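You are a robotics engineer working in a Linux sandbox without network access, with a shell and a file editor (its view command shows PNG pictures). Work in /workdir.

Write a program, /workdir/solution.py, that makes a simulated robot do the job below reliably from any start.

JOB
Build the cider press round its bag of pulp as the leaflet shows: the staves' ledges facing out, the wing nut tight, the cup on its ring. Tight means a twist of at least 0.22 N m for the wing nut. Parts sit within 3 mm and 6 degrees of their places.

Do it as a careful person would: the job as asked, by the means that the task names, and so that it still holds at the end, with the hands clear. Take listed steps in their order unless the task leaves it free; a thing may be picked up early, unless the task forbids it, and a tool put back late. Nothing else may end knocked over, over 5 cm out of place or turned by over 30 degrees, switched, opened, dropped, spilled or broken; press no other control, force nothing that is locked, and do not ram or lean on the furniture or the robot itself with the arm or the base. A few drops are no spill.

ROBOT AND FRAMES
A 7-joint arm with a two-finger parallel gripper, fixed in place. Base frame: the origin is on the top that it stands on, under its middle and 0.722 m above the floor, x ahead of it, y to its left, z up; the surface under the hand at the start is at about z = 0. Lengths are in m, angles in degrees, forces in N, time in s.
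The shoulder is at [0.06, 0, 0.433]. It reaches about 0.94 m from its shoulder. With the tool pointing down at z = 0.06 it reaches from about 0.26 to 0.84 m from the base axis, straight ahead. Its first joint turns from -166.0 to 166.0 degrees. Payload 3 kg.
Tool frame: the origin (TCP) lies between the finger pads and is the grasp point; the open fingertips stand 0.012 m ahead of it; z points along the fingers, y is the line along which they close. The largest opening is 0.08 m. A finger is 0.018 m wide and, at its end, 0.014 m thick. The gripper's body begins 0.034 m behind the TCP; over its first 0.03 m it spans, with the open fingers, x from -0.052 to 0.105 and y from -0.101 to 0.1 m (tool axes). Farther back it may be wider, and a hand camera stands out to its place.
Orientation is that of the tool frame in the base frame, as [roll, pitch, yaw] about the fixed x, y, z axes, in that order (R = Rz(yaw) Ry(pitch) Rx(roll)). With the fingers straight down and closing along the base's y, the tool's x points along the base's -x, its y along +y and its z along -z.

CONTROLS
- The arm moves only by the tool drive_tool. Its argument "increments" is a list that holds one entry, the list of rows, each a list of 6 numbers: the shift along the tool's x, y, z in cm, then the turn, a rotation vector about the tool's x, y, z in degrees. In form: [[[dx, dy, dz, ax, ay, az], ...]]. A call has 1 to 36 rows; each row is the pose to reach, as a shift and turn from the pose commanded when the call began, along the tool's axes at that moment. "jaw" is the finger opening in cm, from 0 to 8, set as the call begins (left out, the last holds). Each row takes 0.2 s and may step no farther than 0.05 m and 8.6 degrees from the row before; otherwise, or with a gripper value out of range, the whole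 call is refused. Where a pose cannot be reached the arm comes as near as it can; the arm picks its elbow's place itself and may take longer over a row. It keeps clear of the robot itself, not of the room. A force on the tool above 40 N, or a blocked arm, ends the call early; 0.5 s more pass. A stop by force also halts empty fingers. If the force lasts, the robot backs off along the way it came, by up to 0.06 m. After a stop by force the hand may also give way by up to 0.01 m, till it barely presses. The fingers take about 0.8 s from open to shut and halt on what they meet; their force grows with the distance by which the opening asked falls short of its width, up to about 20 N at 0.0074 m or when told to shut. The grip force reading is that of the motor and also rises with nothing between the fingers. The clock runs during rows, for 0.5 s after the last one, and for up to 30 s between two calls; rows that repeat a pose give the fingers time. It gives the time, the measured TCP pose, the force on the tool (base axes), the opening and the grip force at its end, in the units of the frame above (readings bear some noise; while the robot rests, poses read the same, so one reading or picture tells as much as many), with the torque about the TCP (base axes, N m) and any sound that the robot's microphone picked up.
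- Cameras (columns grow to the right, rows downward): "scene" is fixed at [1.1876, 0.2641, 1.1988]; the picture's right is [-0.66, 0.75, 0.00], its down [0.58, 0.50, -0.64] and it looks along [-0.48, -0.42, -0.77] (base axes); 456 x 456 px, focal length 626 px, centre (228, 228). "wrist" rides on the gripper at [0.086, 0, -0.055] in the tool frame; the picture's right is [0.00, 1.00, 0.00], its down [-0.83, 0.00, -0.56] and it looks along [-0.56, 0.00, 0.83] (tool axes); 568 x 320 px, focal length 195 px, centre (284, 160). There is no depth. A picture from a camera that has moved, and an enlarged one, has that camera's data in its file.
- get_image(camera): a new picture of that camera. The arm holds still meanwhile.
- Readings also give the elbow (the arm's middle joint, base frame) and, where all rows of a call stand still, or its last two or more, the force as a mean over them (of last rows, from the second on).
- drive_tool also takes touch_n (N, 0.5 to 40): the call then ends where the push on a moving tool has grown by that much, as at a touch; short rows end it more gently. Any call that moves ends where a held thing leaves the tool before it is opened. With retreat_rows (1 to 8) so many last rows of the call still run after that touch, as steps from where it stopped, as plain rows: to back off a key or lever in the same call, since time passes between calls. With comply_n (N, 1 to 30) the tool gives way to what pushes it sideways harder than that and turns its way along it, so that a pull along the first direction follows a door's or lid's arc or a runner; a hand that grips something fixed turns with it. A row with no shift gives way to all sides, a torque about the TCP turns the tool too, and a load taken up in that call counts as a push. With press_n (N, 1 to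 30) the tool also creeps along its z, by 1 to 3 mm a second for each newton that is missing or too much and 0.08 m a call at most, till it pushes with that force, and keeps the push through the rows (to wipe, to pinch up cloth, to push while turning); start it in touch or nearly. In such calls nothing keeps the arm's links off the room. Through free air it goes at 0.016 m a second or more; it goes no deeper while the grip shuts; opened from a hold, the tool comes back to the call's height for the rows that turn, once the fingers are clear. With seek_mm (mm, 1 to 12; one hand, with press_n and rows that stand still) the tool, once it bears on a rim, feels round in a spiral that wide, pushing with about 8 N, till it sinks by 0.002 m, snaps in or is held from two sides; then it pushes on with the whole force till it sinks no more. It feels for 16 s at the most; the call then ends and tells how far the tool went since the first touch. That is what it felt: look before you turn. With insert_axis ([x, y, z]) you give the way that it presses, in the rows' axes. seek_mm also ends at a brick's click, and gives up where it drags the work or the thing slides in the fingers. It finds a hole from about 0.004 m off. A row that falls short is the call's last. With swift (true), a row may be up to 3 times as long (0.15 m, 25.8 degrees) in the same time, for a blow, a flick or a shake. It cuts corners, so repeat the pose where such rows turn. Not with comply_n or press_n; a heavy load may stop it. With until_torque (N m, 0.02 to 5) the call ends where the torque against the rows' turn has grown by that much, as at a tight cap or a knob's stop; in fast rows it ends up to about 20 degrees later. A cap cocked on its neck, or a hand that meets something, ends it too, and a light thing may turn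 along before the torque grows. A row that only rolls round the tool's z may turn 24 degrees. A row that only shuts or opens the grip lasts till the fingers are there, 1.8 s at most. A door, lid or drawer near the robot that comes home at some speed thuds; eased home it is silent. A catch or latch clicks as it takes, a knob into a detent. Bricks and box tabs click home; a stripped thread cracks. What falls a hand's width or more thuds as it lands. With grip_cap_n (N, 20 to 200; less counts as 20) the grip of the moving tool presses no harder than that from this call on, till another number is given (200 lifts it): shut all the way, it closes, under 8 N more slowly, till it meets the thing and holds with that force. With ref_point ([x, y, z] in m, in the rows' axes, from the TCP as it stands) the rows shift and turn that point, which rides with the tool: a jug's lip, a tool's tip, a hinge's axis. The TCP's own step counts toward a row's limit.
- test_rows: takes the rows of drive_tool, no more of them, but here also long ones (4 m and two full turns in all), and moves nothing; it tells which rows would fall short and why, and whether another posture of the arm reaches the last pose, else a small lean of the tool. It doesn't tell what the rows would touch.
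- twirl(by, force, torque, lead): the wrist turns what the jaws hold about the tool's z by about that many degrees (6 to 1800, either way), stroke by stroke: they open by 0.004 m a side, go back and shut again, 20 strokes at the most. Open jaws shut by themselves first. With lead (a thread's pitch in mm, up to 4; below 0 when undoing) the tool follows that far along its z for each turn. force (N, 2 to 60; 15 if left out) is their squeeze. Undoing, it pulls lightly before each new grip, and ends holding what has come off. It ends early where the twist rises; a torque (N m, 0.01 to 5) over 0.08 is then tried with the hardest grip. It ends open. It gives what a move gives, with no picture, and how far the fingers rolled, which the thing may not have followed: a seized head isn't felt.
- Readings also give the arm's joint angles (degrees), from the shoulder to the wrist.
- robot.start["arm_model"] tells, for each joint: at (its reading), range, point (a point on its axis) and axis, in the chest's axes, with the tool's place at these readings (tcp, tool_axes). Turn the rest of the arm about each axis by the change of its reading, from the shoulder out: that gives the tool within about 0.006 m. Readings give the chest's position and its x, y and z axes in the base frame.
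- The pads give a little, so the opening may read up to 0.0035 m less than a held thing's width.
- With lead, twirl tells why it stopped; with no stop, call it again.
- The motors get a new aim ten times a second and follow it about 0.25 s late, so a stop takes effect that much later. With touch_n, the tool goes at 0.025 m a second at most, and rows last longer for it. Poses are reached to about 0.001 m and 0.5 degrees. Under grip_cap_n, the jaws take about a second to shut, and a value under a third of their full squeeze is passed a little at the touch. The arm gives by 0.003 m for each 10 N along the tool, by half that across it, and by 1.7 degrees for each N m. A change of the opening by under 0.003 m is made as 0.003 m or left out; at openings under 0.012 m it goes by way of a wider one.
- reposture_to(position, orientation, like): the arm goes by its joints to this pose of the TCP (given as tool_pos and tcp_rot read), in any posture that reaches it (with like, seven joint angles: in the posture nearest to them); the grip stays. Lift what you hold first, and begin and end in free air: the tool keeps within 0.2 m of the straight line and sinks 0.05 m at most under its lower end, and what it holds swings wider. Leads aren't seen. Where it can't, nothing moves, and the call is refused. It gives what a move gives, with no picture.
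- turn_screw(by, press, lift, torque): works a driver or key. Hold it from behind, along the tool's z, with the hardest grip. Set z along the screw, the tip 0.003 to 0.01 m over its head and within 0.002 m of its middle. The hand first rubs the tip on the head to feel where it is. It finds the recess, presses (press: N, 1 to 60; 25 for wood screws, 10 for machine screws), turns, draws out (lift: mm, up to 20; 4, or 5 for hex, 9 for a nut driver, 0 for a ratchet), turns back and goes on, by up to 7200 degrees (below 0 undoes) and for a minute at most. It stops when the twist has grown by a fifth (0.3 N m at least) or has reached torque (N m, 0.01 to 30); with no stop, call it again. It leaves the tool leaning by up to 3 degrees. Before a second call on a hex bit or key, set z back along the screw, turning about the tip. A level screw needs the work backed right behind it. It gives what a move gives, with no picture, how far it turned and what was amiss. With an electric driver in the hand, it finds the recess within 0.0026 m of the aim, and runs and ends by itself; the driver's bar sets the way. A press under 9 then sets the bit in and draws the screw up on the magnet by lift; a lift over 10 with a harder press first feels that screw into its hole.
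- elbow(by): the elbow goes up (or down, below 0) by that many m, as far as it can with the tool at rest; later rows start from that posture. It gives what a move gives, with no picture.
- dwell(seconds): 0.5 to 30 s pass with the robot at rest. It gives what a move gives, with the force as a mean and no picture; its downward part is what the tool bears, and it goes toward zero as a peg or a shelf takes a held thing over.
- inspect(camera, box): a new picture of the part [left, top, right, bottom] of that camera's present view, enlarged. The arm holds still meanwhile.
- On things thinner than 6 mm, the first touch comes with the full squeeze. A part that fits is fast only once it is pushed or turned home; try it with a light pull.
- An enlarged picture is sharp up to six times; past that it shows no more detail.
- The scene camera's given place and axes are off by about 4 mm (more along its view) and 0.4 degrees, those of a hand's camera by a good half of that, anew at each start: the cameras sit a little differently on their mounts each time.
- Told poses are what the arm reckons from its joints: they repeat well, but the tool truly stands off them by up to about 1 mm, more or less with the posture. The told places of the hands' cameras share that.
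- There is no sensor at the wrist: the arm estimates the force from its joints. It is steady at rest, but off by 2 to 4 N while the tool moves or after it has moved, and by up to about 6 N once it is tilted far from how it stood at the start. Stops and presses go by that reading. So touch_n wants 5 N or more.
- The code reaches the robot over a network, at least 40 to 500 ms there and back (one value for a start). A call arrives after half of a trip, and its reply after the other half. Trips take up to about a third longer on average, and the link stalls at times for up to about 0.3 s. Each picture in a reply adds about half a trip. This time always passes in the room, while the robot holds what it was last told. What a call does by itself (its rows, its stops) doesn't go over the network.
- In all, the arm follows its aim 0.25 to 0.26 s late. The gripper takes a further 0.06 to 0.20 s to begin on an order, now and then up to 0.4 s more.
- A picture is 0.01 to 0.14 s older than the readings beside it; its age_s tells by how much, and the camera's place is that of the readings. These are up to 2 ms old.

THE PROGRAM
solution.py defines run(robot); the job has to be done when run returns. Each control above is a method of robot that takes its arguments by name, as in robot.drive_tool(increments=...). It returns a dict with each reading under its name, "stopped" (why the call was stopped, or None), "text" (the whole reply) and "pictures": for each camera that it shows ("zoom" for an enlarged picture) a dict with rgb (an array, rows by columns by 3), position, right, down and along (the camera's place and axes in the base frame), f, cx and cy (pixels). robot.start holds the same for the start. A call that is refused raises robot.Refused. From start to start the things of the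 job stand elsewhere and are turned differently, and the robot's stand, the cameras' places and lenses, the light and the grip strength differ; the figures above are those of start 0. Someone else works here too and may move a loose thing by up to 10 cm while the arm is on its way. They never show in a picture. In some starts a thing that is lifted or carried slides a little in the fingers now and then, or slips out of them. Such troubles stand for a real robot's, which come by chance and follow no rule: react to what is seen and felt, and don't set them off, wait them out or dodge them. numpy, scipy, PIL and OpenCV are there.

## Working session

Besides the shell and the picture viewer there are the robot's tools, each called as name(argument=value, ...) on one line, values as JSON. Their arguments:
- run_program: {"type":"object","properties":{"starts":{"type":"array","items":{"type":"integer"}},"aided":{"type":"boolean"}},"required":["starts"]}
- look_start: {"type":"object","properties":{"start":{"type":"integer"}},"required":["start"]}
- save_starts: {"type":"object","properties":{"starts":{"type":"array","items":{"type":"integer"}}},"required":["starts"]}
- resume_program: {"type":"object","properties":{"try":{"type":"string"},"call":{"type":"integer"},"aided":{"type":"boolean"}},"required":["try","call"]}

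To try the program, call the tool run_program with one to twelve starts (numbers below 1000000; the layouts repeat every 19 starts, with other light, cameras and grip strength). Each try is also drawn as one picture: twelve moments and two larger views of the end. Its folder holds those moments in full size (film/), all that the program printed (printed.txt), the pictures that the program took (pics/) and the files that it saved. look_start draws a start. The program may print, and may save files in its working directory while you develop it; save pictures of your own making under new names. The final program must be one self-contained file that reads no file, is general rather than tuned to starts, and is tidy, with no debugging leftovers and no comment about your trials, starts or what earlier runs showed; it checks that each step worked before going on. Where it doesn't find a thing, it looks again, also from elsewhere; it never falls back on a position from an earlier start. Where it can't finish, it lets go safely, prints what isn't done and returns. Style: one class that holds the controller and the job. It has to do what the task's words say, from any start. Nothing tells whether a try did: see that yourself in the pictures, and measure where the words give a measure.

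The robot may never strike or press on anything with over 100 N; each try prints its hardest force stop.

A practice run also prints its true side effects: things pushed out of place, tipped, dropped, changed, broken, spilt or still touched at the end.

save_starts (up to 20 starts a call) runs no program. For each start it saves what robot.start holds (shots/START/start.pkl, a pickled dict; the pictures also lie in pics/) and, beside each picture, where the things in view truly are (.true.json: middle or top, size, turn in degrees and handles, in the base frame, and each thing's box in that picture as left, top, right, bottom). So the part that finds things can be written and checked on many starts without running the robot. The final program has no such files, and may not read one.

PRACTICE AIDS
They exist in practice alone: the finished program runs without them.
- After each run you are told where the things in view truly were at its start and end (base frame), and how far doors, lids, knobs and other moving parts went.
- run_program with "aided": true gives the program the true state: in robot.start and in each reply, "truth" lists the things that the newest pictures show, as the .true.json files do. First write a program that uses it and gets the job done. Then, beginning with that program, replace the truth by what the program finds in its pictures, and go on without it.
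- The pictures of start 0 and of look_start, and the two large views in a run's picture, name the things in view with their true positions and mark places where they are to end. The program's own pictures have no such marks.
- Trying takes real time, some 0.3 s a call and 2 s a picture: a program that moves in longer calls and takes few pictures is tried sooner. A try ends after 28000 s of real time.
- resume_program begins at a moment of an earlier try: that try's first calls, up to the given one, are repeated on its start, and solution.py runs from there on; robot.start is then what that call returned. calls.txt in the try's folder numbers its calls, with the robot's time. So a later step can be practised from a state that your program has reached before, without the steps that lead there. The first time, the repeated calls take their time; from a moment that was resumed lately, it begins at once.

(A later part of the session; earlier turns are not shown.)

```bash
cd /workdir && cat runs/007_start14/printed.txt | cut -c1-220 | head -48
```

```text
dq [ 2.9  0.1 -2.9 -0.2 -0.1  0.3 -0.1] dt 1.7 real 0.9 [-0.1 -0.2 -0.2] [ 0.2  0.1 -0.2] None [-0.7, 1.0, 0.7]
time: 1.7
tool_pos: [0.5859, 0.1912, 0.4884]
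tcp_rot: [-179.8, -0.1, -179.8]
ft_force: [-0.7, 1.0, 0.7]
ft_torque: [0.21, -0.16, 0.16]
width: 0.0799
grip_force: 0.1
joint angles: [22.9, 0.1, -2.9, 109.8, -0.1, 70.3, 19.9]
elbow: [0.1381, 0.0281, 0.7491]
chest position: [0.0, 0.0, 0.4329]
chest axes: [[1.0, -0.0001, 0.0], [0.0001, 1.0, 0.0], [0.0, 0.0, 1.0]]
[ 0.1 -0.3 -0. ] [ 0.2  0.  -0.2]
[ 0.1 -0.3 -0. ] [ 0.2  0.  -0.2]
dq [ 1.9 -0.1 -2.  -0.2  0.3  0.1 -0.3] dt 2.0 real 1.1 [-0.6  0.4  0.2] [ 0.07  0.12 -0.11] None [-0.7, -0.2, 1.4]
dq [-1.3 -0.1  1.4  0.2 -0.1 -0.3  0. ] dt 5.4 real 3.0 [ 0.1 -0.5 -0.2] [ 0.13  0.25 -0.14] None [1.1, -0.3, -1.2]
dq [ 1.2  0.  -1.3 -0.1  0.3  0.1 -0.5] dt 7.2 real 3.8 [-0.3  0.1 -0.4] [ 0.04  0.08 -0.27] None [-0.1, 1.5, 0.4]
dq [-2.3  0.   2.4 -0.1 -0.5  0.2  0.2] dt 3.7 real 2.1 [ 0.1 -0.4 -0.1] [ 0.14 -0.1  -0.14] None [0.3, 0.1, -0.4]
dq [ 2.6  0.  -2.7  0.   0.4 -0.1 -0.1] dt 4.8 real 2.6 [-0.5 -0.4 -0.4] [ 0.07 -0.1   0.2 ] None [1.1, 1.4, -0.3]
dq [-17.2   0.   17.3   0.    0.   -0.1   0. ] dt 3.2 real 1.9 [0.5 0.3 0.3] [-0.   -0.02  0.06] None [0.8, -0.1, -2.0]
dq [ 1.9  0.2 -1.9 -0.2  0.2  0.2 -0.1] dt 5.1 real 2.6 [-0.6  0.2  0.3] [-0.16  0.17 -0.03] None [-3.4, -2.9, 1.2]
dq [ 1.8  0.  -1.9  0.   0.  -0.2 -0.2] dt 0.9 real 0.6 [-0.3  0.1  0.3] [-0.06 -0.19 -0.15] None [-1.3, -2.3, 1.0]
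dq [ 0.7  0.  -0.7  0.   0.   0.1  0.1] dt 3.0 real 1.5 [ 0.3  0.4 -0.3] [-0.1  0.1  0.1] None [2.3, -1.2, 0.4]
[0, 0, 0.001] [-0.2 -0.4  1.7] [ 0.   0.  -0.1] [-0.   0.1  0.9] 1.2 [0.3, -1.2, 0.9] [0.34, -0.12, 0.15]
[0, 0, 0.001] [-0.1 -0.2  0.9] [0. 0. 0.] [-0.2 -0.1  0.9] 1.5 [0.0, 0.9, 0.9] [0.08, -0.13, 0.15]
[0.0005, 0, 0] [ 0.   0.  -0.1] [0. 0. 0.] [ 0.  -0.1 -0. ] 1.5 [0.0, 1.0, 0.8] [0.07, -0.13, 0.15]
[0.0005, 0, 0] [ 1.2  0.5 -0.2] [0. 0. 0.] [1.4 0.2 0.3] 1.5 [1.9, 0.7, -0.1] [0.07, 0.02, 0.11]
[-0.0005, 0, 0] [-1.  -0.4  0.2] [0. 0. 0.] [-1.  -0.3 -0.2] 1.5 [-0.5, 2.0, 0.7] [-0.02, -0.25, 0.1]
[0, 0.0003, 0] [ 0.2  0.1 -0.1] [0. 0. 0.] [0. 0. 0.] 1.5 [-1.0, 1.8, 1.2] [0.01, -0.27, 0.11]
[0, 0.0003, 0] [ 0. -0.  0.] [0. 0. 0.] [0. 0. 0.] 1.5 [-1.0, 1.9, 1.2] [0.0, -0.27, 0.08]
[0, 0, 0] [ 0. -0.  0.] [0. 0. 0.] [0. 0. 0.] 1.5 [-0.8, 1.9, 1.2] [0.01, -0.25, 0.09]
[0, 0, 0.08] [ 0.3  0.1 80.5] [0.  0.1 0. ] None 1.4 [0.4, 2.0, 0.7] [-0.09, -0.18, 0.09]
[0, 0, 0] [-0.1  0.1 -0.5] [ 0.  -0.1 -0. ] [-0.   0.1 -0.2] 1.2 [0.2, 1.9, 0.8] [-0.07, -0.19, 0.1]
[0, 0, -0.08] [ -0.    0.  -80.4] [0. 0. 0.] None 2.0 [1.8, 0.1, 0.4] [0.12, 0.18, 0.01]
[0, 0, 0] [-0.  -0.   0.3] [0. 0. 0.] [-0.1 -0.   0.1] 1.2 [1.8, 0.0, 0.4] [0.13, 0.18, 0.01]
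[0.1, 0, 0] [1.001e+02 2.000e-01 1.000e-01] [ 0.  -0.2 -0. ] None 1.6 [2.4, 0.0, 0.1] [0.27, 0.21, 0.1]
[0, 0, 0] [-0.1  0.1  0.6] [0.  0.2 0. ] [ 0.  -0.1 -0. ] 1.2 [2.4, 0.1, 0.0] [0.23, 0.17, 0.13]
[0, 0, 0] [ 0. -0.  0.] [0. 0. 0.] [0. 0. 0.] 1.5 [2.4, 0.3, 0.0] [0.22, 0.18, 0.13]
4 0.0401 0.1 1.6
3.6 0.036 0.0 1.4
3.5 0.036 0.0 0.9
0 0.0 16.6 1.3
0.8 0.0079 0.0 1.1
1.2 0.012 0.1 0.9
8 0.0799 0.1 1.7
```

```bash
cd /workdir
cat > /tmp/t.py <<'E'
import sys,glob; sys.path.insert(0,'/workdir/dev')
from base import Cam, rpy2R
from devlib import *
G=load('p1_geom','p3_vision'); globals().update(G)
d='runs/006_start14/'
mount=twisted(np.eye(4),np.array([-.0002,-.0004,.0012,-.001,.002,-.004]))
rng=np.random.default_rng(0)
def V(n): return [make_view(cam2pic(pickle.load(open(f,'rb'))),mount) for f in sorted(glob.glob(d+n+'?.pkl'))]
def stave(P):
    p=Record(**P); w=p.w/2
    top=[(x,y,z) for y in(-w,w) for x,z in[(-6.5,p.lz),(p.tx,p.lz),(p.tx,p.h-p.cz),(p.tx-p.cx,p.h),(-6.5+p.ix,p.h),(-6.5,p.h-p.iz)]]
    return make_shape([box(-6.5,p.x1,-w,w,0,p.lz),np.array(top)])
def plate(P):
    p=Record(**P); a=np.degrees(np.arccos(7/51.3))
    q=lathe((p.R,0),(p.R,p.t),sides=20,start=-a,end=a); q[[0,20,21,41],0]=p.f
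    return make_shape([q,box(p.r0,p.r1,-p.l,p.l,p.t,p.h)])
def disc(P):
    p=Record(**P); return make_shape(tube(p.r,p.R,0,p.h,24))
def cup(P):
    p=Record(**P); return make_shape([*tube(p.r,p.R,p.h-p.rh,p.h,24),*tube(p.r,p.Rb,0,p.h-p.rh,24),lathe((p.r,0),(p.r,2))])
def hoop(P):
    p=Record(**P); return make_shape([*tube(p.r,p.R,0,p.h,48),box(p.R,p.l,-p.w,p.w,0,p.lh),box(-p.l,-p.R,-p.w,p.w,0,p.lh)])
def nut(P):
    p=Record(**P); s=tube(p.r,p.R,0,p.h,24)
    for g in (0,180):
        s.append(carry(turn(Z,g)@shift(0,0,p.az)@turn(Y,90),lathe((p.ar,p.R-1),(p.ar,p.bx-6),sides=16)))
        s.append(carry(turn(Z,g)@shift(p.bx,0,p.az),lathe((p.b0,-p.bh),(p.br,-p.bm),(p.br,p.bm),(p.b0,p.bh),sides=16)))
    return make_shape(s)
ims=[]
def do(n,make,P,poses,fixed=()):
    views=V(n); best=None
    for T0 in poses:
        T=Record(shape=make(P),pose=T0)
        for s in (1,.4): search_pose(T,views,[],s*np.array([.004,.004,.001,.01,.01,.05]),rng)
        settle_pose(T,views,[],np.array([.002,.002,.002,.02,.02,.03]),.002)
        sc=edge_support(T,views,[])[0]
        if best is None or sc>best[0]: best=sc,T
    T=best[1]; print(n,round(best[0],2),end=' '); paramfit(G,make,P,[k for k in P if k not in fixed],T,views,3,.0025,1.0,False); paramfit(G,make,P,[k for k in P if k not in fixed],T,views,1,.0012,1.0)
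    print('   ',fmt(G,T.pose),edge_support(T,views,[])); ims.append(overlay(G,views[1],[T],scale=1,gain=1.5))
SP=dict(w=32,x1=6.5,lz=82,tx=2,h=105,cz=4,cx=2.5,ix=1.5,iz=1.5)
do('edge',stave,dict(SP),[pose([.435,.331,.016])@turn(Z,-85+a)@turn(X,90)@turn(Z,b)@turn(Z,0)@shift(z=-.0525) for a in(0,90,180,270) for b in (0,180)])
do('flat',stave,dict(SP),[pose([.378,.271,.0065])@turn(Z,36+a)@turn(Y,-90)@shift(z=-.0525) for a in(0,90,180,270)])
do('plate',plate,dict(R=51.3,t=10,f=7,r0=19,r1=33,l=36,h=28),[pose([.333,-.022,.009])@turn(Z,-58+a)@shift(-.029) for a in (0,180)])
do('disc',disc,dict(r=7,R=28,h=12),[pose([.342,-.173,.009])])
do('cup',cup,dict(r=22,R=26,h=36,rh=3,Rb=24.5),[pose([.479,-.109,.009])])
do('hoop',hoop,dict(r=65.5,R=68.5,h=16,l=90,w=7,lh=16),[pose([.828,.286,.009])@turn(Z,54)])
do('nut',nut,dict(r=6,R=15,h=26,az=16,ar=5.5,bx=54,b0=4,bh=8,br=9,bm=3),[pose([.195,-.243,.009])@turn(Z,78)])
grid(ims,3,'/tmp/a.png')
E
python3 /tmp/t.py
```

```text
edge 0.33 w=32.27(0.60) x1=6.30(0.29) lz=82.55(0.74) tx=2.33(0.47) h=104.37(0.68) cz=3.98(0.99) cx=1.53(0.75) ix=0.43(0.65) iz=1.23(0.97)
    [446.9 278.3  15.8] [-89.28   0.72   6.9 ] (np.float64(0.3186074347829941), np.float64(217.3075024645772))
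flat 0.79 w=31.58(0.12) x1=6.04(0.26) lz=82.79(0.23) tx=1.07(0.33) h=105.14(0.31) cz=3.92(0.27) cx=2.61(0.51) ix=1.71(0.89) iz=1.71(0.89)
    [407.8 229.4   6.6] [  52.89  -89.87 -106.58] (np.float64(0.9501999979683386), np.float64(253.95909891046114))
plate 0.87 R=50.89(0.28) t=10.91(0.36) f=6.47(0.30) r0=18.49(0.29) r1=32.63(0.30) l=35.10(0.25) h=26.89(0.42)
    [317.6   2.6  10.8] [  0.33  -0.21 -57.67] (np.float64(0.9686974745792429), np.float64(139.22174442759973))
disc 0.87 r=6.73(0.06) R=28.20(0.12) h=10.98(0.29)
    [ 341.9 -171.8   10. ] [-0.08 -0.04  2.72] (np.float64(0.8756122488555363), np.float64(122.27366067953628))
cup 0.7 r=22.75(0.08) R=26.80(0.08) h=34.46(0.41) rh=2.31(0.23) Rb=24.30(0.20)
    [ 478.2 -108.3   12.2] [ 0.    0.2  -0.86] (np.float64(0.9324403306781921), np.float64(238.69825683708177))
hoop 0.8 r=64.87(0.24) R=68.62(0.25) h=15.29(0.17) l=89.92(0.36) w=6.94(0.09) lh=15.66(0.25)
    [827.1 286.7   8.5] [ 0.31  0.52 54.66] (np.float64(0.8228941894384695), np.float64(505.49545609429947))
nut 0.81 r=6.22(0.06) R=15.27(0.09) h=25.01(0.38) az=16.07(0.39) ar=5.72(0.07) bx=54.39(0.18) b0=4.15(0.06) bh=9.20(0.27) br=8.99(0.07) bm=3.97(0.26)
    [ 195.4 -242.6    8.2] [ 0.14  0.17 78.22] (np.float64(0.9300172564327257), np.float64(219.87700319733847))
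```

View /tmp/a.png

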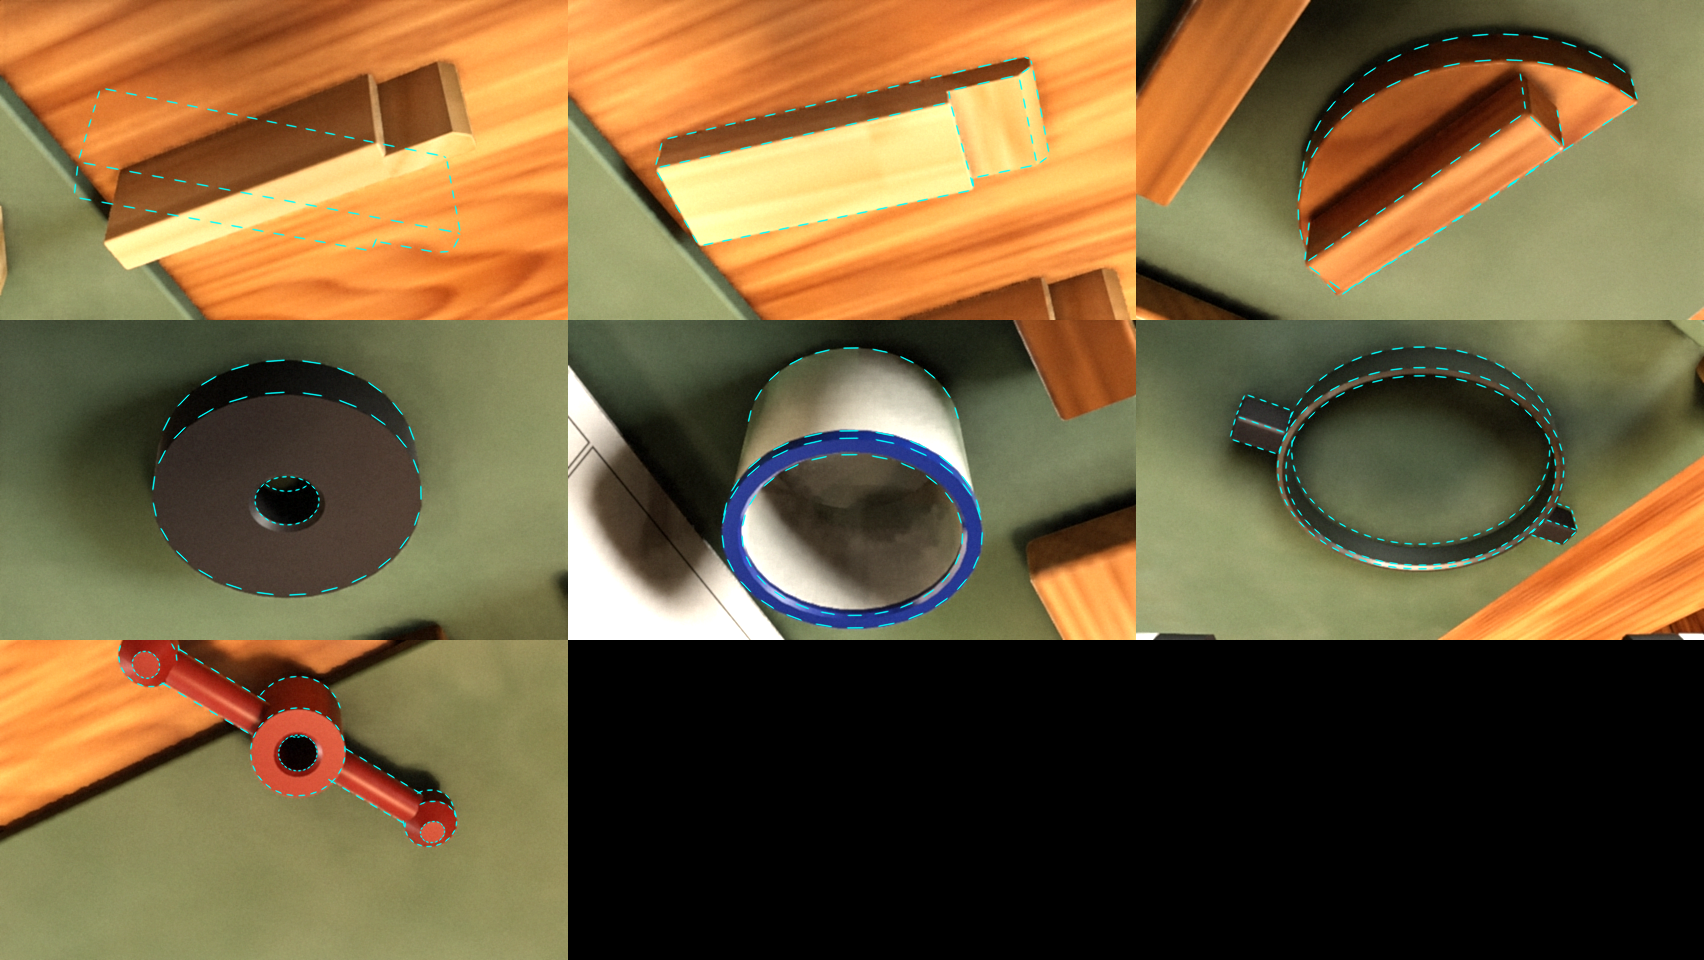

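```bash
cd /workdir && python3 - <<'E'
s=open('dev/p1_geom.py').read()
a=s.index('def make_shape'); b=s.index('def hidden')
s=s[:a]+'''def make_shape(solids, unseen=(), circles=(), piece=6, grain=4):
    """Planes, short edge pieces and skin points of solids.

    The unseen solids give no edges; circles (x, z, radius, facing up 1 or down -1) add some.
    """
    planes, first, edges, rims, faces, corners = [], [], [], [], [], []
    for index, solid in enumerate([*solids, *unseen]):
        solid = np.asarray(solid) * MM
        hull = ConvexHull(solid)
        first.append(len(planes))
        planes.extend(np.unique(hull.equations.round(7), axis=0))
        corners.extend(solid[hull.vertices])
        for i, (face, beside) in enumerate(zip(hull.simplices, hull.neighbors)):
            for k, j in enumerate(beside):
                n1, n2 = hull.equations[[i, j], :3]
                a, b = solid[np.delete(face, k)]
                if j > i and n1 @ n2 < 0.9:
                    rims.extend(np.linspace(a, b, int(2 * np.linalg.norm(b - a) / (grain * MM)) + 2))
                if j > i and n1 @ n2 < 0.9999 and index < len(solids):
                    count = max(1, round(np.linalg.norm(b - a) / (piece * MM)))
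                    edges += [(a + (b - a) * (s + 0.5) / count, (b - a) / (2 * count), n1, n2)
                              for s in range(count)]
            a, b, c = solid[face]
            count = int(np.linalg.norm([a - b, b - c, c - a], axis=1).max() / (grain * MM)) + 1
            u, v = np.triu_indices(count + 1)
            faces.extend(a + np.outer(u, b - a) / count + np.outer(count - v, c - a) / count)
    shape = Record(planes=np.array(planes), first=np.array(first), corners=np.array(corners))
    edges = np.array(edges).reshape(-1, 4, 3)
    for out, other in ((2, 3), (3, 2)):
        out, other = edges[:, out], edges[:, other]
        inward = unit(out * np.sum(out * other, 1, keepdims=True) - other)
        edges = edges[depth_in(shape, edges[:, 0] + (0.3 * inward + 0.1 * out) * MM).min(1) > 0]
    for x, z, radius, facing in circles:
        count = max(12, round(2 * np.pi * radius / piece))
        edges = np.r_[edges, [(np.array([x, 0, z]) * MM + radius * MM * heading(a),
                               heading(a + 90) * np.pi * radius * MM / count, facing * Z, -heading(a) * 1e-3)
                              for a in np.arange(count) * 360 / count]]
    shape.mid, shape.half, shape.n1, shape.n2 = edges.transpose(1, 0, 2)
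    shape.flat = np.linalg.norm(shape.n2, axis=1) < 0.5
    shape.n2[shape.flat] = shape.n1[shape.flat]
    shape.sharp = shape.flat | (np.sum(shape.n1 * shape.n2, 1) < 0.87)
    shape.skin = np.r_[thinned(np.array(rims), grain * MM / 2), thinned(np.array(faces), grain * MM)]
    shape.low, shape.high = shape.corners.min(0), shape.corners.max(0)
    shape.centre = (shape.low + shape.high) / 2
    shape.radius = np.linalg.norm(shape.corners - shape.centre, axis=1).max()
    return shape


def thinned(points, cell):
    return points[np.unique(np.round(points / cell), axis=0, return_index=True)[1]]


'''+s[b:]
s=s.replace("from itertools import product\n","from functools import lru_cache\nfrom itertools import product\n").replace("from scipy.spatial import ConvexHull","from scipy.spatial import ConvexHull, cKDTree")
s=s.replace("heading(a + 90) * np.pi * radius * MM / count, facing * Z, -heading(a) * 1e-3)","heading(a + 90) * np.pi * radius * MM / count, facing * Z, facing * Z)")
s=s.replace("""    shape.flat = np.linalg.norm(shape.n2, axis=1) < 0.5
    shape.n2[shape.flat] = shape.n1[shape.flat]
    shape.sharp = shape.flat | (np.sum(shape.n1 * shape.n2, 1) < 0.87)
""","""    shape.sharp = (np.sum(shape.n1 * shape.n2, 1) < 0.87) | (shape.n1 == shape.n2).all(1)
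""")
open('dev/p1_geom.py','w').write(s)
s=open('dev/p3_vision.py').read()
s=s.replace('image=np.log(picture["rgb"].astype(np.float32) + 12))','image=picture["rgb"].astype(np.float32))')
s=s.replace('''    slope = np.linalg.norm(gaussian_filter1d(strip, width, axis=1, order=1, mode="nearest"), axis=2) * width
''','''    level = gaussian_filter1d(strip, 6 * width, axis=1, mode="nearest")
    level = 0.5 * level + 0.5 * level.mean(2, keepdims=True) + 12
    slope = np.linalg.norm(gaussian_filter1d(strip, width, axis=1, order=1, mode="nearest") / level, axis=2) * width
''')
open('dev/p3_vision.py','w').write(s)
s=open('dev/devlib.py').read()
s=s.replace("(np.exp(view.image)-12)*gain","view.image*gain")
open('dev/devlib.py','w').write(s)
E
cat > dev/p4_shapes.py <<'E'


# ---------------------------------------------------------------- the things, drawn in mm

def around(solids, count):
    return [carry(turn(Z, 360 * k / count), solid) for k in range(count) for solid in solids]


def stand_shape():
    socket = [box(67.7, 71.6, -20.4, 20.4, 65, 83), box(50.6, 53.9, -16.4, 16.4, 65, 83),
              box(53.9, 67.7, 16.4, 20.4, 65, 83), box(53.9, 67.7, -20.4, -16.4, 65, 83)]
    spout = [box(80, 106, -12.4, 12.4, 61.5, 65), box(84, 106, 9, 12.4, 65, 72.5), box(84, 106, -12.4, -9, 65, 72.5)]
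    return make_shape([box(-95, 150, -88, 88, 0, 15), lathe((86, 57.5), (86, 65), sides=48),
                       *tube(82, 86, 65, 76, 48, skip=1), *spout, *around(socket, 8)],
                      [lathe((62, 15), (62, 57.5)), lathe((46, 65), (50, 80), (50, 139), (45, 147)),
                       lathe((6, 147), (6, 219), (4, 222), sides=12)])


def stave_shape():
    tongue = [(x, y, z) for y in (-15.9, 15.9)
              for x, z in ((-6.5, 83), (1.7, 83), (1.7, 101), (-0.8, 105), (-5.2, 105), (-6.5, 103.5))]
    return make_shape([box(-6.5, 6.5, -15.9, 15.9, 0, 83), np.array(tongue)], grain=3)


def nut_shape():
    wing = [carry(shift(z=16.5) @ turn(Y, 90), lathe((5.6, 14), (5.6, 48), sides=16)),
            carry(shift(54, 0, 16.5), lathe((4.2, -9), (9, -4), (9, 4), (4.2, 9), sides=16))]
    return make_shape([lathe((15, 0), (15, 26)), *around(wing, 2)],
                      circles=[(0, 26, 6.3, 1), (0, 0, 6.3, -1)], piece=5)


SHAPES = {
    "stand": stand_shape(),
    "stave": stave_shape(),
    "hoop": make_shape([*tube(65.3, 68.5, 0, 16, 48), *around([box(68.5, 90, -7, 7, 0, 16)], 2)]),
    "half plate": make_shape([lathe((51.2, 0), (51.2, 11), sides=20, start=-82.2, end=82.2),
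                              box(19, 33, -35.5, 35.5, 11, 28)]),
    "block": make_shape([box(-43, 43, -10, 10, 0, 20)]),
    "disc": make_shape([lathe((28, 0), (28, 12))], circles=[(0, 12, 6.9, 1), (0, 0, 6.9, -1)]),
    "wing nut": nut_shape(),
    "cup": make_shape([lathe((24.2, 0), (24.5, 33.5)), lathe((26.3, 33.5), (26.3, 36))], circles=[(0, 36, 22.6, 1)]),
    "pedestal": make_shape([], [box(-200, 147, -122, 222, 58, 100), lathe((100, 0), (100, 58)),
                                carry(shift(-165, 180), lathe((45, 100), (35, 1200), sides=12))], grain=8),
}


@lru_cache(maxsize=None)
def hand_shape(opening):
    """The hand in the tool frame, its fingers that many mm apart."""
    inner = opening / 2
    finger = [box(-9, 9, inner, inner + 14, -7, 12),
              np.r_[box(-9, 9, inner + 2, inner + 14, -7, -7), box(-10.5, 10.5, inner + 2, inner + 27, -35, -24)]]
    body = np.r_[box(-18, 18, -96, 96, -34, -34), box(-21, 21, -104, 104, -46, -46), box(-32, 32, -104, 104, -112, -100)]
    camera = np.array([(92 + x, y, -63 + z) for y in (-15, 15) for x, z in ((19, -3), (3, 19), (-19, 3), (-3, -19))])
    bracket = np.r_[box(20, 20, -9, 9, -100, -86), box(85, 85, -9, 9, -74, -58)]
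    return make_shape([], [*around(finger, 2), body, box(-52, -30, -17, 17, -82, -42), camera, bracket,
                           box(-46, 46, -96, 46, -155, -108)], grain=25)


# Balls that cover the hand on its way: centre in the tool frame (mm), radius (mm).
HAND_BALLS = np.array([*[(0, y, -2, 24) for y in (-40, -14, 14, 40)],
                       *[(0, y, z, 36) for y in (-80, -40, 0, 40, 80) for z in (-52, -92)],
                       (-38, 0, -62, 30), (92, 0, -63, 25), (55, 0, -80, 22), (0, -55, -130, 52)]) * MM
CAMERA = shift(0.0856, 0, -0.0537) @ turn(Y, -34.2) @ turn(Z, 90)
SIGHT = pose(CAMERA[:3, 3]) @ turn(Y, -19)
ROLLS = np.arange(-204.0, 116.0, 6.0)
E
cat > dev/p6_control.py <<'E'


class Trouble(Exception):
    """A step did not go as planned."""
E
cat > dev/p6_control.py <<'E'


# ---------------------------------------------------------------- the controller and the job

class CiderPress:
    """Drives the robot through the leaflet's steps."""

    def __init__(self, robot):
        self.robot = robot
        self.random = np.random.default_rng(0)
        self.limits = np.array(robot.start["arm_model"]["range"]).T
        self.mount = np.eye(4)
        self.things = [make_thing("pedestal", np.eye(4))]
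        self.mat = None
        self.unknown_below = 0.29
        self.held = None
        self.grip = None
        self.opening = robot.start["width"]
        self.note(robot.start)
        self.aim = self.tool

    # ------------------------------------------------------------ moving

    def note(self, reply):
        self.tool = pose(reply["tool_pos"], Rotation.from_euler("xyz", reply["tcp_rot"], degrees=True).as_matrix())
        self.joints = np.array(reply["joint angles"])
        self.force, self.torque = np.array(reply["ft_force"]), np.array(reply["ft_torque"])
        self.width = reply["width"]
        self.stopped = reply["stopped"]
        self.reply = reply

    def rows(self, poses):
        twists = [twist_between(np.eye(4), inverse(self.aim) @ p) for p in poses]
        return [[np.r_[100 * t[:3], np.degrees(t[3:])].round(4).tolist() for t in twists]]

    def move(self, *targets, stride=0.025, swing=7.0, rest=0, **options):
        """Moves the tool in straight lines; False if it was stopped or fell short."""
        poses = [self.aim]
        for target in targets:
            start = poses[-1]
            distance, degrees = gap(start, target)
            count = int(max(distance / stride, degrees / swing)) + 1
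            poses += [twisted(start, twist_between(start, target) * (k + 1) / count) for k in range(count)]
        poses = poses[1:] + poses[-1:] * rest
        while poses:
            part, poses = poses[:36], poses[36:]
            self.note(self.robot.drive_tool(increments=self.rows(part), **options))
            distance, degrees = gap(self.tool, part[-1])
            if self.stopped or distance > 0.008 or degrees > 4:
                self.aim = self.tool
                return False
            self.aim = part[-1]
        return True

    def jaws(self, opening, **options):
        self.opening = min(opening, 0.08)
        self.move(self.aim, jaw=round(100 * self.opening, 3), **options)

    def travel(self, joints):
        """Takes the arm to that posture through free air."""
        clutter = self.clutter()
        route = self.route(self.joints, joints, clutter)
        if route is None:
            raise RuntimeError("no free way for the arm")
        for posture in route:
            self.swing_to(posture)

    def swing_to(self, joints, splits=2):
        target = link_poses(joints)[7]
        angles = Rotation.from_matrix(target[:3, :3]).as_euler("xyz", degrees=True)
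        try:
            self.note(self.robot.reposture_to(position=target[:3, 3].tolist(), orientation=angles.tolist(),
                                              like=joints.tolist()))
        except self.robot.Refused as refusal:
            log("refused", self.joints, joints, refusal)
            if not splits:
                raise RuntimeError(f"the arm refused a posture: {refusal}") from refusal
            self.swing_to((self.joints + joints) / 2, splits - 1)
            self.swing_to(joints, splits - 1)
            return
        arrived = not self.stopped and gap(self.tool, target)[0] < 0.01
        self.aim = target if arrived else self.tool
        if not arrived:
            raise RuntimeError(f"the arm was stopped on its way: {self.stopped}")

    # ------------------------------------------------------------ room for the arm and the hand

    def others(self, *skipped):
        return [t for t in self.things if t is not self.held and not any(t is s for s in skipped)]

    def clutter(self, *skipped):
        return cKDTree(np.concatenate([carry(t.pose, t.shape.skin) for t in self.others(*skipped)]))

    def ground(self, points, border=0.004):
        """Height of the table or the mat under the points."""
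        if self.mat is None:
            return np.zeros(points.shape[:-1])
        local = carry(inverse(self.mat.pose), points)
        return MAT_HEIGHT * (np.abs(local[..., :2]) < MAT_SIZE / 2 + border).all(-1)

    def room(self, centres, sizes, clutter):
        """The least free space round a set of balls (..., ball, 3)."""
        above = centres[..., 2] - np.maximum(self.ground(centres), self.unknown_below)
        return (np.minimum(clutter.query(centres, distance_upper_bound=0.15)[0], above) - sizes).min(-1)

    def arm_room(self, joints, clutter):
        """Free space round the arm's links, and between the hand and the arm."""
        frames = link_poses(joints)
        balls = arm_balls(frames)
        hand = np.einsum("nij,kj->nki", frames[:, 7, :3, :3], HAND_BALLS[:, :3]) + frames[:, None, 7, :3, 3]
        outer = np.concatenate([balls[:, 7:], hand], 1)
        sizes = np.r_[BALL_SIZE[7:], HAND_BALLS[:, 3]]
        column = np.clip(outer[..., 2:], 0.1, SHOULDER[2]) * Z + SHOULDER * (X + Y)
        girth = np.interp(outer[..., 2], (0.12, 0.2, 0.27, 0.34), (0.09, 0.07, 0.07, 0.115))
        to_column = (np.linalg.norm(outer - column, axis=2) - girth - sizes).min(1)
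        to_arm = np.linalg.norm(hand[:, :, None] - balls[:, None, :9], axis=3) - BALL_SIZE[:9] - HAND_BALLS[:, 3:]
        return np.minimum.reduce([self.room(balls, BALL_SIZE, clutter), to_column, to_arm.min((1, 2)) + 0.02])

    def air(self, tools, clutter, load=None):
        """Free space round the hand, and what it carries, at tool poses on its way."""
        balls = HAND_BALLS
        if load is not None:
            points = thinned(carry(load.grip, load.shape.skin), 0.02)
            balls = np.r_[balls, np.c_[points, np.full(len(points), 0.01)]]
        centres = np.einsum("nij,kj->nki", tools[:, :3, :3], balls[:, :3]) + tools[:, None, :3, 3]
        return self.room(centres, balls[:, 3], clutter)

    def load(self):
        return self.held and Record(shape=self.held.shape, grip=self.grip)

    def hand_room(self, tool, opening, clutter):
        """Free space round the hand's true shape, up to 0.02 m."""
        hand = hand_shape(round(opening / MM))
        corners = carry(tool, hand.corners)
        least = min(0.02, (corners[:, 2] - self.ground(corners)).min())
        if least < 0:
            return least
        local = carry(inverse(tool), clutter.data)
        local = local[((local > hand.low - 0.02) & (local < hand.high + 0.02)).all(1)]
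        return min(least, depth_in(hand, local).min(initial=1.0))

    def strain(self, joints):
        """How awkward postures are: near the joints' ends, stretched, or with the elbow aside."""
        spare = np.minimum(joints - self.limits[0], self.limits[1] - joints)
        return (np.sum(np.maximum(1 - spare / 25, 0) ** 2, -1) + np.maximum(1 - joints[..., 3] / 55, 0) ** 2 * 3
                + (joints[..., 2] / 110) ** 2 + (joints[..., 4] / 200) ** 2)

    def postures(self, tool, clutter=None):
        """The postures that hold the tool there, the easiest first."""
        joints = solve_arm(tool, ROLLS).reshape(-1, 7)
        joints = joints[((joints > self.limits[0] + 3) & (joints < self.limits[1] - 3)).all(1) & (joints[:, 3] > 33)]
        joints = joints[np.argsort(self.strain(joints))]
        if clutter is not None and len(joints):
            joints = joints[:40][self.arm_room(joints[:40], clutter) > 0.012]
        return joints

    def way_is_free(self, start, end, clutter):
        joints = np.linspace(start, end, int(np.abs(end - start).max() / 2.5) + 3)
        tools = link_poses(joints)[:, 7]
        places = tools[:, :3, 3]
        if places[:, 2].min() < places[[0, -1], 2].min() - 0.035:
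            return False
        if np.linalg.norm(places - np.linspace(places[0], places[-1], len(places)), axis=1).max() > 0.16:
            return False
        free = np.minimum(self.air(tools, clutter, self.load()), self.arm_room(joints, clutter) + 0.012)
        gone = np.linalg.norm(places[:, None] - places[[0, -1]], axis=2)
        return bool((free >= np.minimum(0.022, (free[[0, -1]] - 0.004 + 0.1 * gone).min(1))).all())

    def route(self, start, end, clutter):
        """Postures to go through: none but the last if that way is free, else raised ones."""
        if self.way_is_free(start, end, clutter):
            return [end]
        for attempt in range(400):
            shares = ([0.5], [0.1, 0.9], [0.3, 0.7], [0.05, 0.5, 0.95])[attempt % 4]
            between = start + np.outer(shares, end - start)
            easy = np.array([0, -10, 0, 105, 0, 75, 0])
            between += (easy - between) * [0, 1, 0, 1, 0, 0.6, 0] * self.random.uniform(0, min(1, 0.3 + attempt / 40))
            between += self.random.normal(size=between.shape) * min(25, attempt / 8)
            chain = [start, *np.clip(between, self.limits[0] + 5, self.limits[1] - 5), end]
            if all(self.way_is_free(a, b, clutter) for a, b in zip(chain, chain[1:])):
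                return chain[1:]
        return None

    # ------------------------------------------------------------ looking

    def snap(self, points=None, margin=0.01):
        """A picture by the hand's camera, enlarged to the points, or to all above the fingers."""
        box_ = np.array([93, 0, 475, 215])
        if points is not None:
            camera = Record(pose=self.tool @ CAMERA @ self.mount, f=self.robot.start["pictures"]["wrist"]["f"],
                            centre=WRIST_SIZE / 2)
            pixels = project(camera, points)
            pad = margin * camera.f / np.linalg.norm(points - camera.pose[:3, 3], axis=1).min()
            low, high = np.clip([pixels.min(0) - pad, pixels.max(0) + pad], 0, WRIST_SIZE)
            half = WRIST_SIZE * np.clip(((high - low) / WRIST_SIZE).max(), 1 / 6, 1) / 2
            middle = np.clip((low + high) / 2, half, WRIST_SIZE - half)
            box_ = np.r_[middle - half, middle + half]
        picture = self.robot.inspect(camera="wrist", box=np.round(box_).astype(int).tolist())["pictures"]["zoom"]
        view = make_view(picture, self.mount)
        view.tool = view.told @ inverse(CAMERA)
        view.blockers = [Record(shape=finger_shape(round(self.width / MM)), pose=view.tool)]
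        return view

    def face(self, point, eyes, merit=None):
        """Takes the camera to the best of the eyes that it can reach, looking at the point."""
        clutter, options = self.clutter(), []
        for k, eye in enumerate(eyes):
            along = unit(point - eye)
            side = unit(np.cross(along, [0.6, 0.8, 0.01]))
            frame = pose(eye, np.c_[side, np.cross(along, side), along])
            tools = np.array([frame @ turn(Z, roll) @ inverse(SIGHT) for roll in range(0, 360, 30)])
            for tool in tools[self.air(tools, clutter, self.load()) > 0.02]:
                joints = self.postures(tool)[:12]
                if len(joints):
                    cost = self.strain(joints) + np.abs(joints - self.joints).max(1) / 70
                    options.append((cost.min() - (0 if merit is None else merit[k]), joints[cost.argmin()]))
        for _, joints in sorted(options, key=lambda option: option[0])[:40]:
            if self.arm_room(joints[None], clutter)[0] > 0.02 and self.route(self.joints, joints, clutter):
                self.travel(joints)
                return True
        return False

    def survey_spots(self):
        """Points of the table to look at: those on or near the mat as the scene camera shows it."""
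        spots = np.array([(x, y, 0) for x in np.arange(-0.3, 0.95, 0.2) for y in np.arange(-0.9, 0.95, 0.2)])
        reach = np.linalg.norm(spots[:, :2] - SHOULDER[:2], axis=1)
        spots = spots[(reach > 0.13) & (reach < 0.9)]
        scene = make_view(self.robot.start["pictures"]["scene"])
        cells = np.stack([*np.meshgrid(np.arange(-0.5, 1.2, 0.01), np.arange(-1.2, 1.2, 0.01)), np.zeros((240, 170))], -1)
        green = cv2.morphologyEx((is_green(sample(scene, cells)) & in_frame(scene, cells)).astype(np.uint8),
                                 cv2.MORPH_OPEN, np.ones((3, 3)))
        if green.sum() > 1000:
            spots = spots[cKDTree(cells[green > 0]).query(spots)[0] < 0.19]
        return list(spots)

    def survey(self, spots):
        views, spots = [], list(spots)
        while spots:
            here = (self.tool @ CAMERA)[:3, 3]
            spot = spots.pop(int(np.argmin([np.linalg.norm((s - here)[:2]) + 0.3 * np.radians(bearing(s - SHOULDER))
                                            for s in spots])))
            outward = unit((spot - SHOULDER) * (X + Y))
            aside = np.array([0, -0.1, 0.1, -0.2, 0.2, 0.3])
            if self.face(spot, [spot + 0.45 * Z + a * outward for a in aside], -6 * np.abs(aside)):
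                views.append(self.snap())
        return views
E
python3 - <<'E'
s=open('/workdir/dev/p4_shapes.py').read()
s=s.replace('''@lru_cache(maxsize=None)
def hand_shape(opening):
    """The hand in the tool frame, its fingers that many mm apart."""
    inner = opening / 2
    finger = [box(-9, 9, inner, inner + 14, -7, 12),
              np.r_[box(-9, 9, inner + 2, inner + 14, -7, -7), box(-10.5, 10.5, inner + 2, inner + 27, -35, -24)]]
''','''MAT_SIZE = np.array([0.95, 0.52])
MAT_HEIGHT = 0.009


def make_thing(name, at):
    return Record(name=name, shape=SHAPES[name], pose=at)


def fingers(opening):
    inner = opening / 2
    return around([box(-9, 9, inner, inner + 14, -7, 12),
                   np.r_[box(-9, 9, inner + 2, inner + 14, -7, -7), box(-10.5, 10.5, inner + 2, inner + 27, -35, -24)]], 2)


@lru_cache(maxsize=None)
def finger_shape(opening):
    """What the fingers hide from the hand's camera, with some margin."""
    return make_shape([], [box(-11, 11, -1, 1, -1, 1)[:, None] * 0 + 0][:0] + [
        (solid[:, None] + box(-1.5, 1.5, -0.5, 0.5, -1.5, 1.5)).reshape(-1, 3) for solid in fingers(opening)], grain=25)


@lru_cache(maxsize=None)
def hand_shape(opening):
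    """The hand in the tool frame, its fingers that many mm apart."""
''').replace("[*around(finger, 2), body,","[*fingers(opening), body,").replace('''[box(-11, 11, -1, 1, -1, 1)[:, None] * 0 + 0][:0] + [
        (solid[:, None] + box(-1.5, 1.5, -0.5, 0.5, -1.5, 1.5)).reshape(-1, 3) for solid in fingers(opening)], grain=25)''','''[(solid[:, None] + box(-1.5, 1.5, -0.5, 0.5, -1.5, 1.5)).reshape(-1, 3)
                           for solid in fingers(opening)], grain=25)''')
s+='WRIST_SIZE = np.array([568, 320])\n'
open('/workdir/dev/p4_shapes.py','w').write(s)
E
cat > dev/p5_find.py <<'E'


# ---------------------------------------------------------------- finding things

def is_green(rgb):
    red, green, blue = np.moveaxis(rgb, -1, 0)
    return (green > 0.98 * red + 2) & (green > 1.08 * blue + 2)
E
cat > dev/dbg.py <<'E'
def log(*a):
    print(*[np.round(x,4) if isinstance(x,(np.ndarray,float)) else x for x in a])
E
cat > solution.py <<'E'
import sys,os
sys.path.insert(0,'/workdir/dev')
from devlib import *
G=load('p1_geom','dbg','p2_arm','p3_vision','p4_shapes','p5_find','p6_control'); globals().update(G)
def pack(v): return dict(told=v.told,f=v.f,centre=v.centre,size=v.size,image=v.image.astype(np.uint8))
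def run(robot):
    c=CiderPress(robot); t=time.time()
    c.move(shift(z=max(0,0.38-c.tool[2,3]))@c.aim)
    spots=c.survey_spots(); V=c.survey(spots); print(len(spots),len(V),time.time()-t,c.reply['time'])
    tr=robot.start['truth']
    st=[x for x in tr if x['name']=='press stand'][0]
    S=pose([*st['centre'][:2],st['centre'][2]-.111])@turn(Z,st['yaw'])@shift(-.0275)
    W=[]
    pts=carry(S,lathe((88,60),(88,80))*MM); P=S[:3,3]+0.07*Z
    for az in (0,90,180,270):
        eyes=[P+heading(az+a)*r+Z*h for a in (0,-25,25) for r,h in((.2,.33),(.15,.36))]
        if c.face(P,eyes,[0,-.3,-.3,-.6,-.3,-.6]): W.append(c.snap(pts))
    pickle.dump(([pack(v) for v in V],[pack(v) for v in W],tr),open('survey.pk','wb'))
    print(len(W),time.time()-t,c.reply['time'])
E
python3 - <<'E'
import sys; sys.path.insert(0,'/workdir/dev')
from devlib import *
t=time.time()
G=load('p1_geom','dbg','p2_arm','p3_vision','p4_shapes','p5_find','p6_control'); globals().update(G); print(time.time()-t,{k:len(v.skin) for k,v in SHAPES.items()})
for i in range(19):
    r=Record(start=pickle.load(open(f'/workdir/shots/{i}/start.pkl','rb'))); c=CiderPress(r); print(len(c.survey_spots()),end=' ')
print(CAMERA.round(3))
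E
```

```text
0.8885002136230469 {'stand': 22637, 'stave': 1569, 'hoop': 2923, 'half plate': 1252, 'block': 702, 'disc': 626, 'wing nut': 913, 'cup': 1033, 'pedestal': 15533}
18 18 48 18 18 18 15 21 48 21 17 19 19 17 17 15 15 17 20 [[ 0.    -0.827 -0.562  0.086]
 [ 1.     0.     0.     0.   ]
 [ 0.    -0.562  0.827 -0.054]
 [ 0.     0.     0.     1.   ]]
```

run_program(starts=[0,1], aided=true)

```text
start 0: the program ran to its end; ended at 59 s after 45 calls; force stops 0; side effects: none; picture: runs/008_start0/film.png
truly, at the start (base frame, m): press stand middle [0.391, -0.297, 0.12], turned 179.0 degrees; stave middle [0.863, -0.202, 0.062], turned -141.0 degrees; stave middle [0.489, -0.188, 0.062], turned 172.0 degrees; stave middle [0.526, -0.436, 0.062], turned 2.0 degrees; stave middle [0.622, -0.452, 0.062], turned -120.0 degrees; stave middle [0.596, -0.068, 0.007], turned 180.0 degrees; stave middle [0.751, -0.128, 0.053], turned -167.0 degrees; stave middle [0.709, -0.386, 0.062], turned 76.0 degrees; stave middle [0.537, -0.07, 0.007], turned -28.0 degrees; hoop middle [0.816, -0.361, 0.017], turned 86.0 degrees; half plate middle [0.2, -0.204, 0.023], turned 179.0 degrees; half plate middle [0.118, -0.203, 0.023], turned 179.0 degrees; packing block middle [-0.005, -0.281, 0.019], turned -7.0 degrees; packing block middle [0.142, -0.363, 0.019], turned 113.0 degrees; iron disc middle [0.03, -0.181, 0.015], turned 179.0 degrees; enamel cup middle [0.327, -0.141, 0.027], turned -73.0 degrees
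truly, at the end (base frame, m): press stand middle [0.391, -0.297, 0.12], turned 179.0 degrees; stave middle [0.863, -0.202, 0.062], turned -141.0 degrees; stave middle [0.489, -0.188, 0.062], turned 172.0 degrees; stave middle [0.526, -0.436, 0.062], turned 2.0 degrees; stave middle [0.622, -0.452, 0.062], turned -120.0 degrees; stave middle [0.596, -0.068, 0.007], turned 180.0 degrees; stave middle [0.751, -0.128, 0.053], turned -167.0 degrees; stave middle [0.709, -0.386, 0.062], turned 76.0 degrees; stave middle [0.537, -0.07, 0.007], turned -28.0 degrees; hoop middle [0.816, -0.361, 0.017], turned 86.0 degrees; half plate middle [0.2, -0.204, 0.023], turned 179.0 degrees; half plate middle [0.118, -0.203, 0.023], turned 179.0 degrees; packing block middle [-0.005, -0.281, 0.019], turned -7.0 degrees; packing block middle [0.142, -0.363, 0.019], turned 113.0 degrees; iron disc middle [0.03, -0.181, 0.015], turned 179.0 degrees; enamel cup middle [0.327, -0.141, 0.027], turned -73.0 degrees
18 18 32.52066707611084 46.8
4 40.91540026664734 58.3

start 1: the program ran to its end; ended at 57 s after 46 calls; force stops 0; side effects: none; picture: runs/008_start1/film.png
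truly, at the start (base frame, m): press stand middle [0.291, 0.252, 0.12], turned -91.0 degrees; stave middle [0.151, 0.363, 0.062], turned -87.0 degrees; stave middle [0.275, 0.6, 0.062], turned -80.0 degrees; stave middle [0.409, 0.333, 0.062], turned -107.0 degrees; stave middle [0.134, 0.279, 0.062], turned 82.0 degrees; stave middle [0.154, 0.672, 0.062], turned -146.0 degrees; stave middle [0.282, 0.681, 0.062], turned -180.0 degrees; stave middle [0.06, 0.488, 0.007], turned 106.0 degrees; stave middle [0.217, 0.669, 0.062], turned -57.0 degrees; hoop middle [0.419, 0.589, 0.017], turned 19.0 degrees; half plate middle [0.198, 0.062, 0.023], turned -91.0 degrees; half plate middle [0.197, -0.02, 0.023], turned -91.0 degrees; packing block middle [0.277, -0.011, 0.019], turned -90.0 degrees; packing block middle [0.323, 0.096, 0.019], turned 6.0 degrees; iron disc middle [0.048, 0.274, 0.006], turned -62.0 degrees; enamel cup middle [0.264, -0.153, 0.027], turned -35.0 degrees
truly, at the end (base frame, m): press stand middle [0.291, 0.252, 0.12], turned -91.0 degrees; stave middle [0.151, 0.363, 0.062], turned -87.0 degrees; stave middle [0.275, 0.6, 0.062], turned -80.0 degrees; stave middle [0.409, 0.333, 0.062], turned -107.0 degrees; stave middle [0.134, 0.279, 0.062], turned 82.0 degrees; stave middle [0.154, 0.672, 0.062], turned -146.0 degrees; stave middle [0.282, 0.681, 0.062], turned -180.0 degrees; stave middle [0.06, 0.488, 0.007], turned 106.0 degrees; stave middle [0.217, 0.669, 0.062], turned -57.0 degrees; hoop middle [0.419, 0.589, 0.017], turned 19.0 degrees; half plate middle [0.198, 0.062, 0.023], turned -91.0 degrees; half plate middle [0.197, -0.02, 0.023], turned -91.0 degrees; packing block middle [0.277, -0.011, 0.019], turned -90.0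 degrees; packing block middle [0.323, 0.096, 0.019], turned 6.0 degrees; iron disc middle [0.048, 0.274, 0.006], turned -62.0 degrees; enamel cup middle [0.264, -0.153, 0.027], turned -35.0 degrees
18 18 33.44500780105591 47.1
4 41.42661213874817 57.0
```

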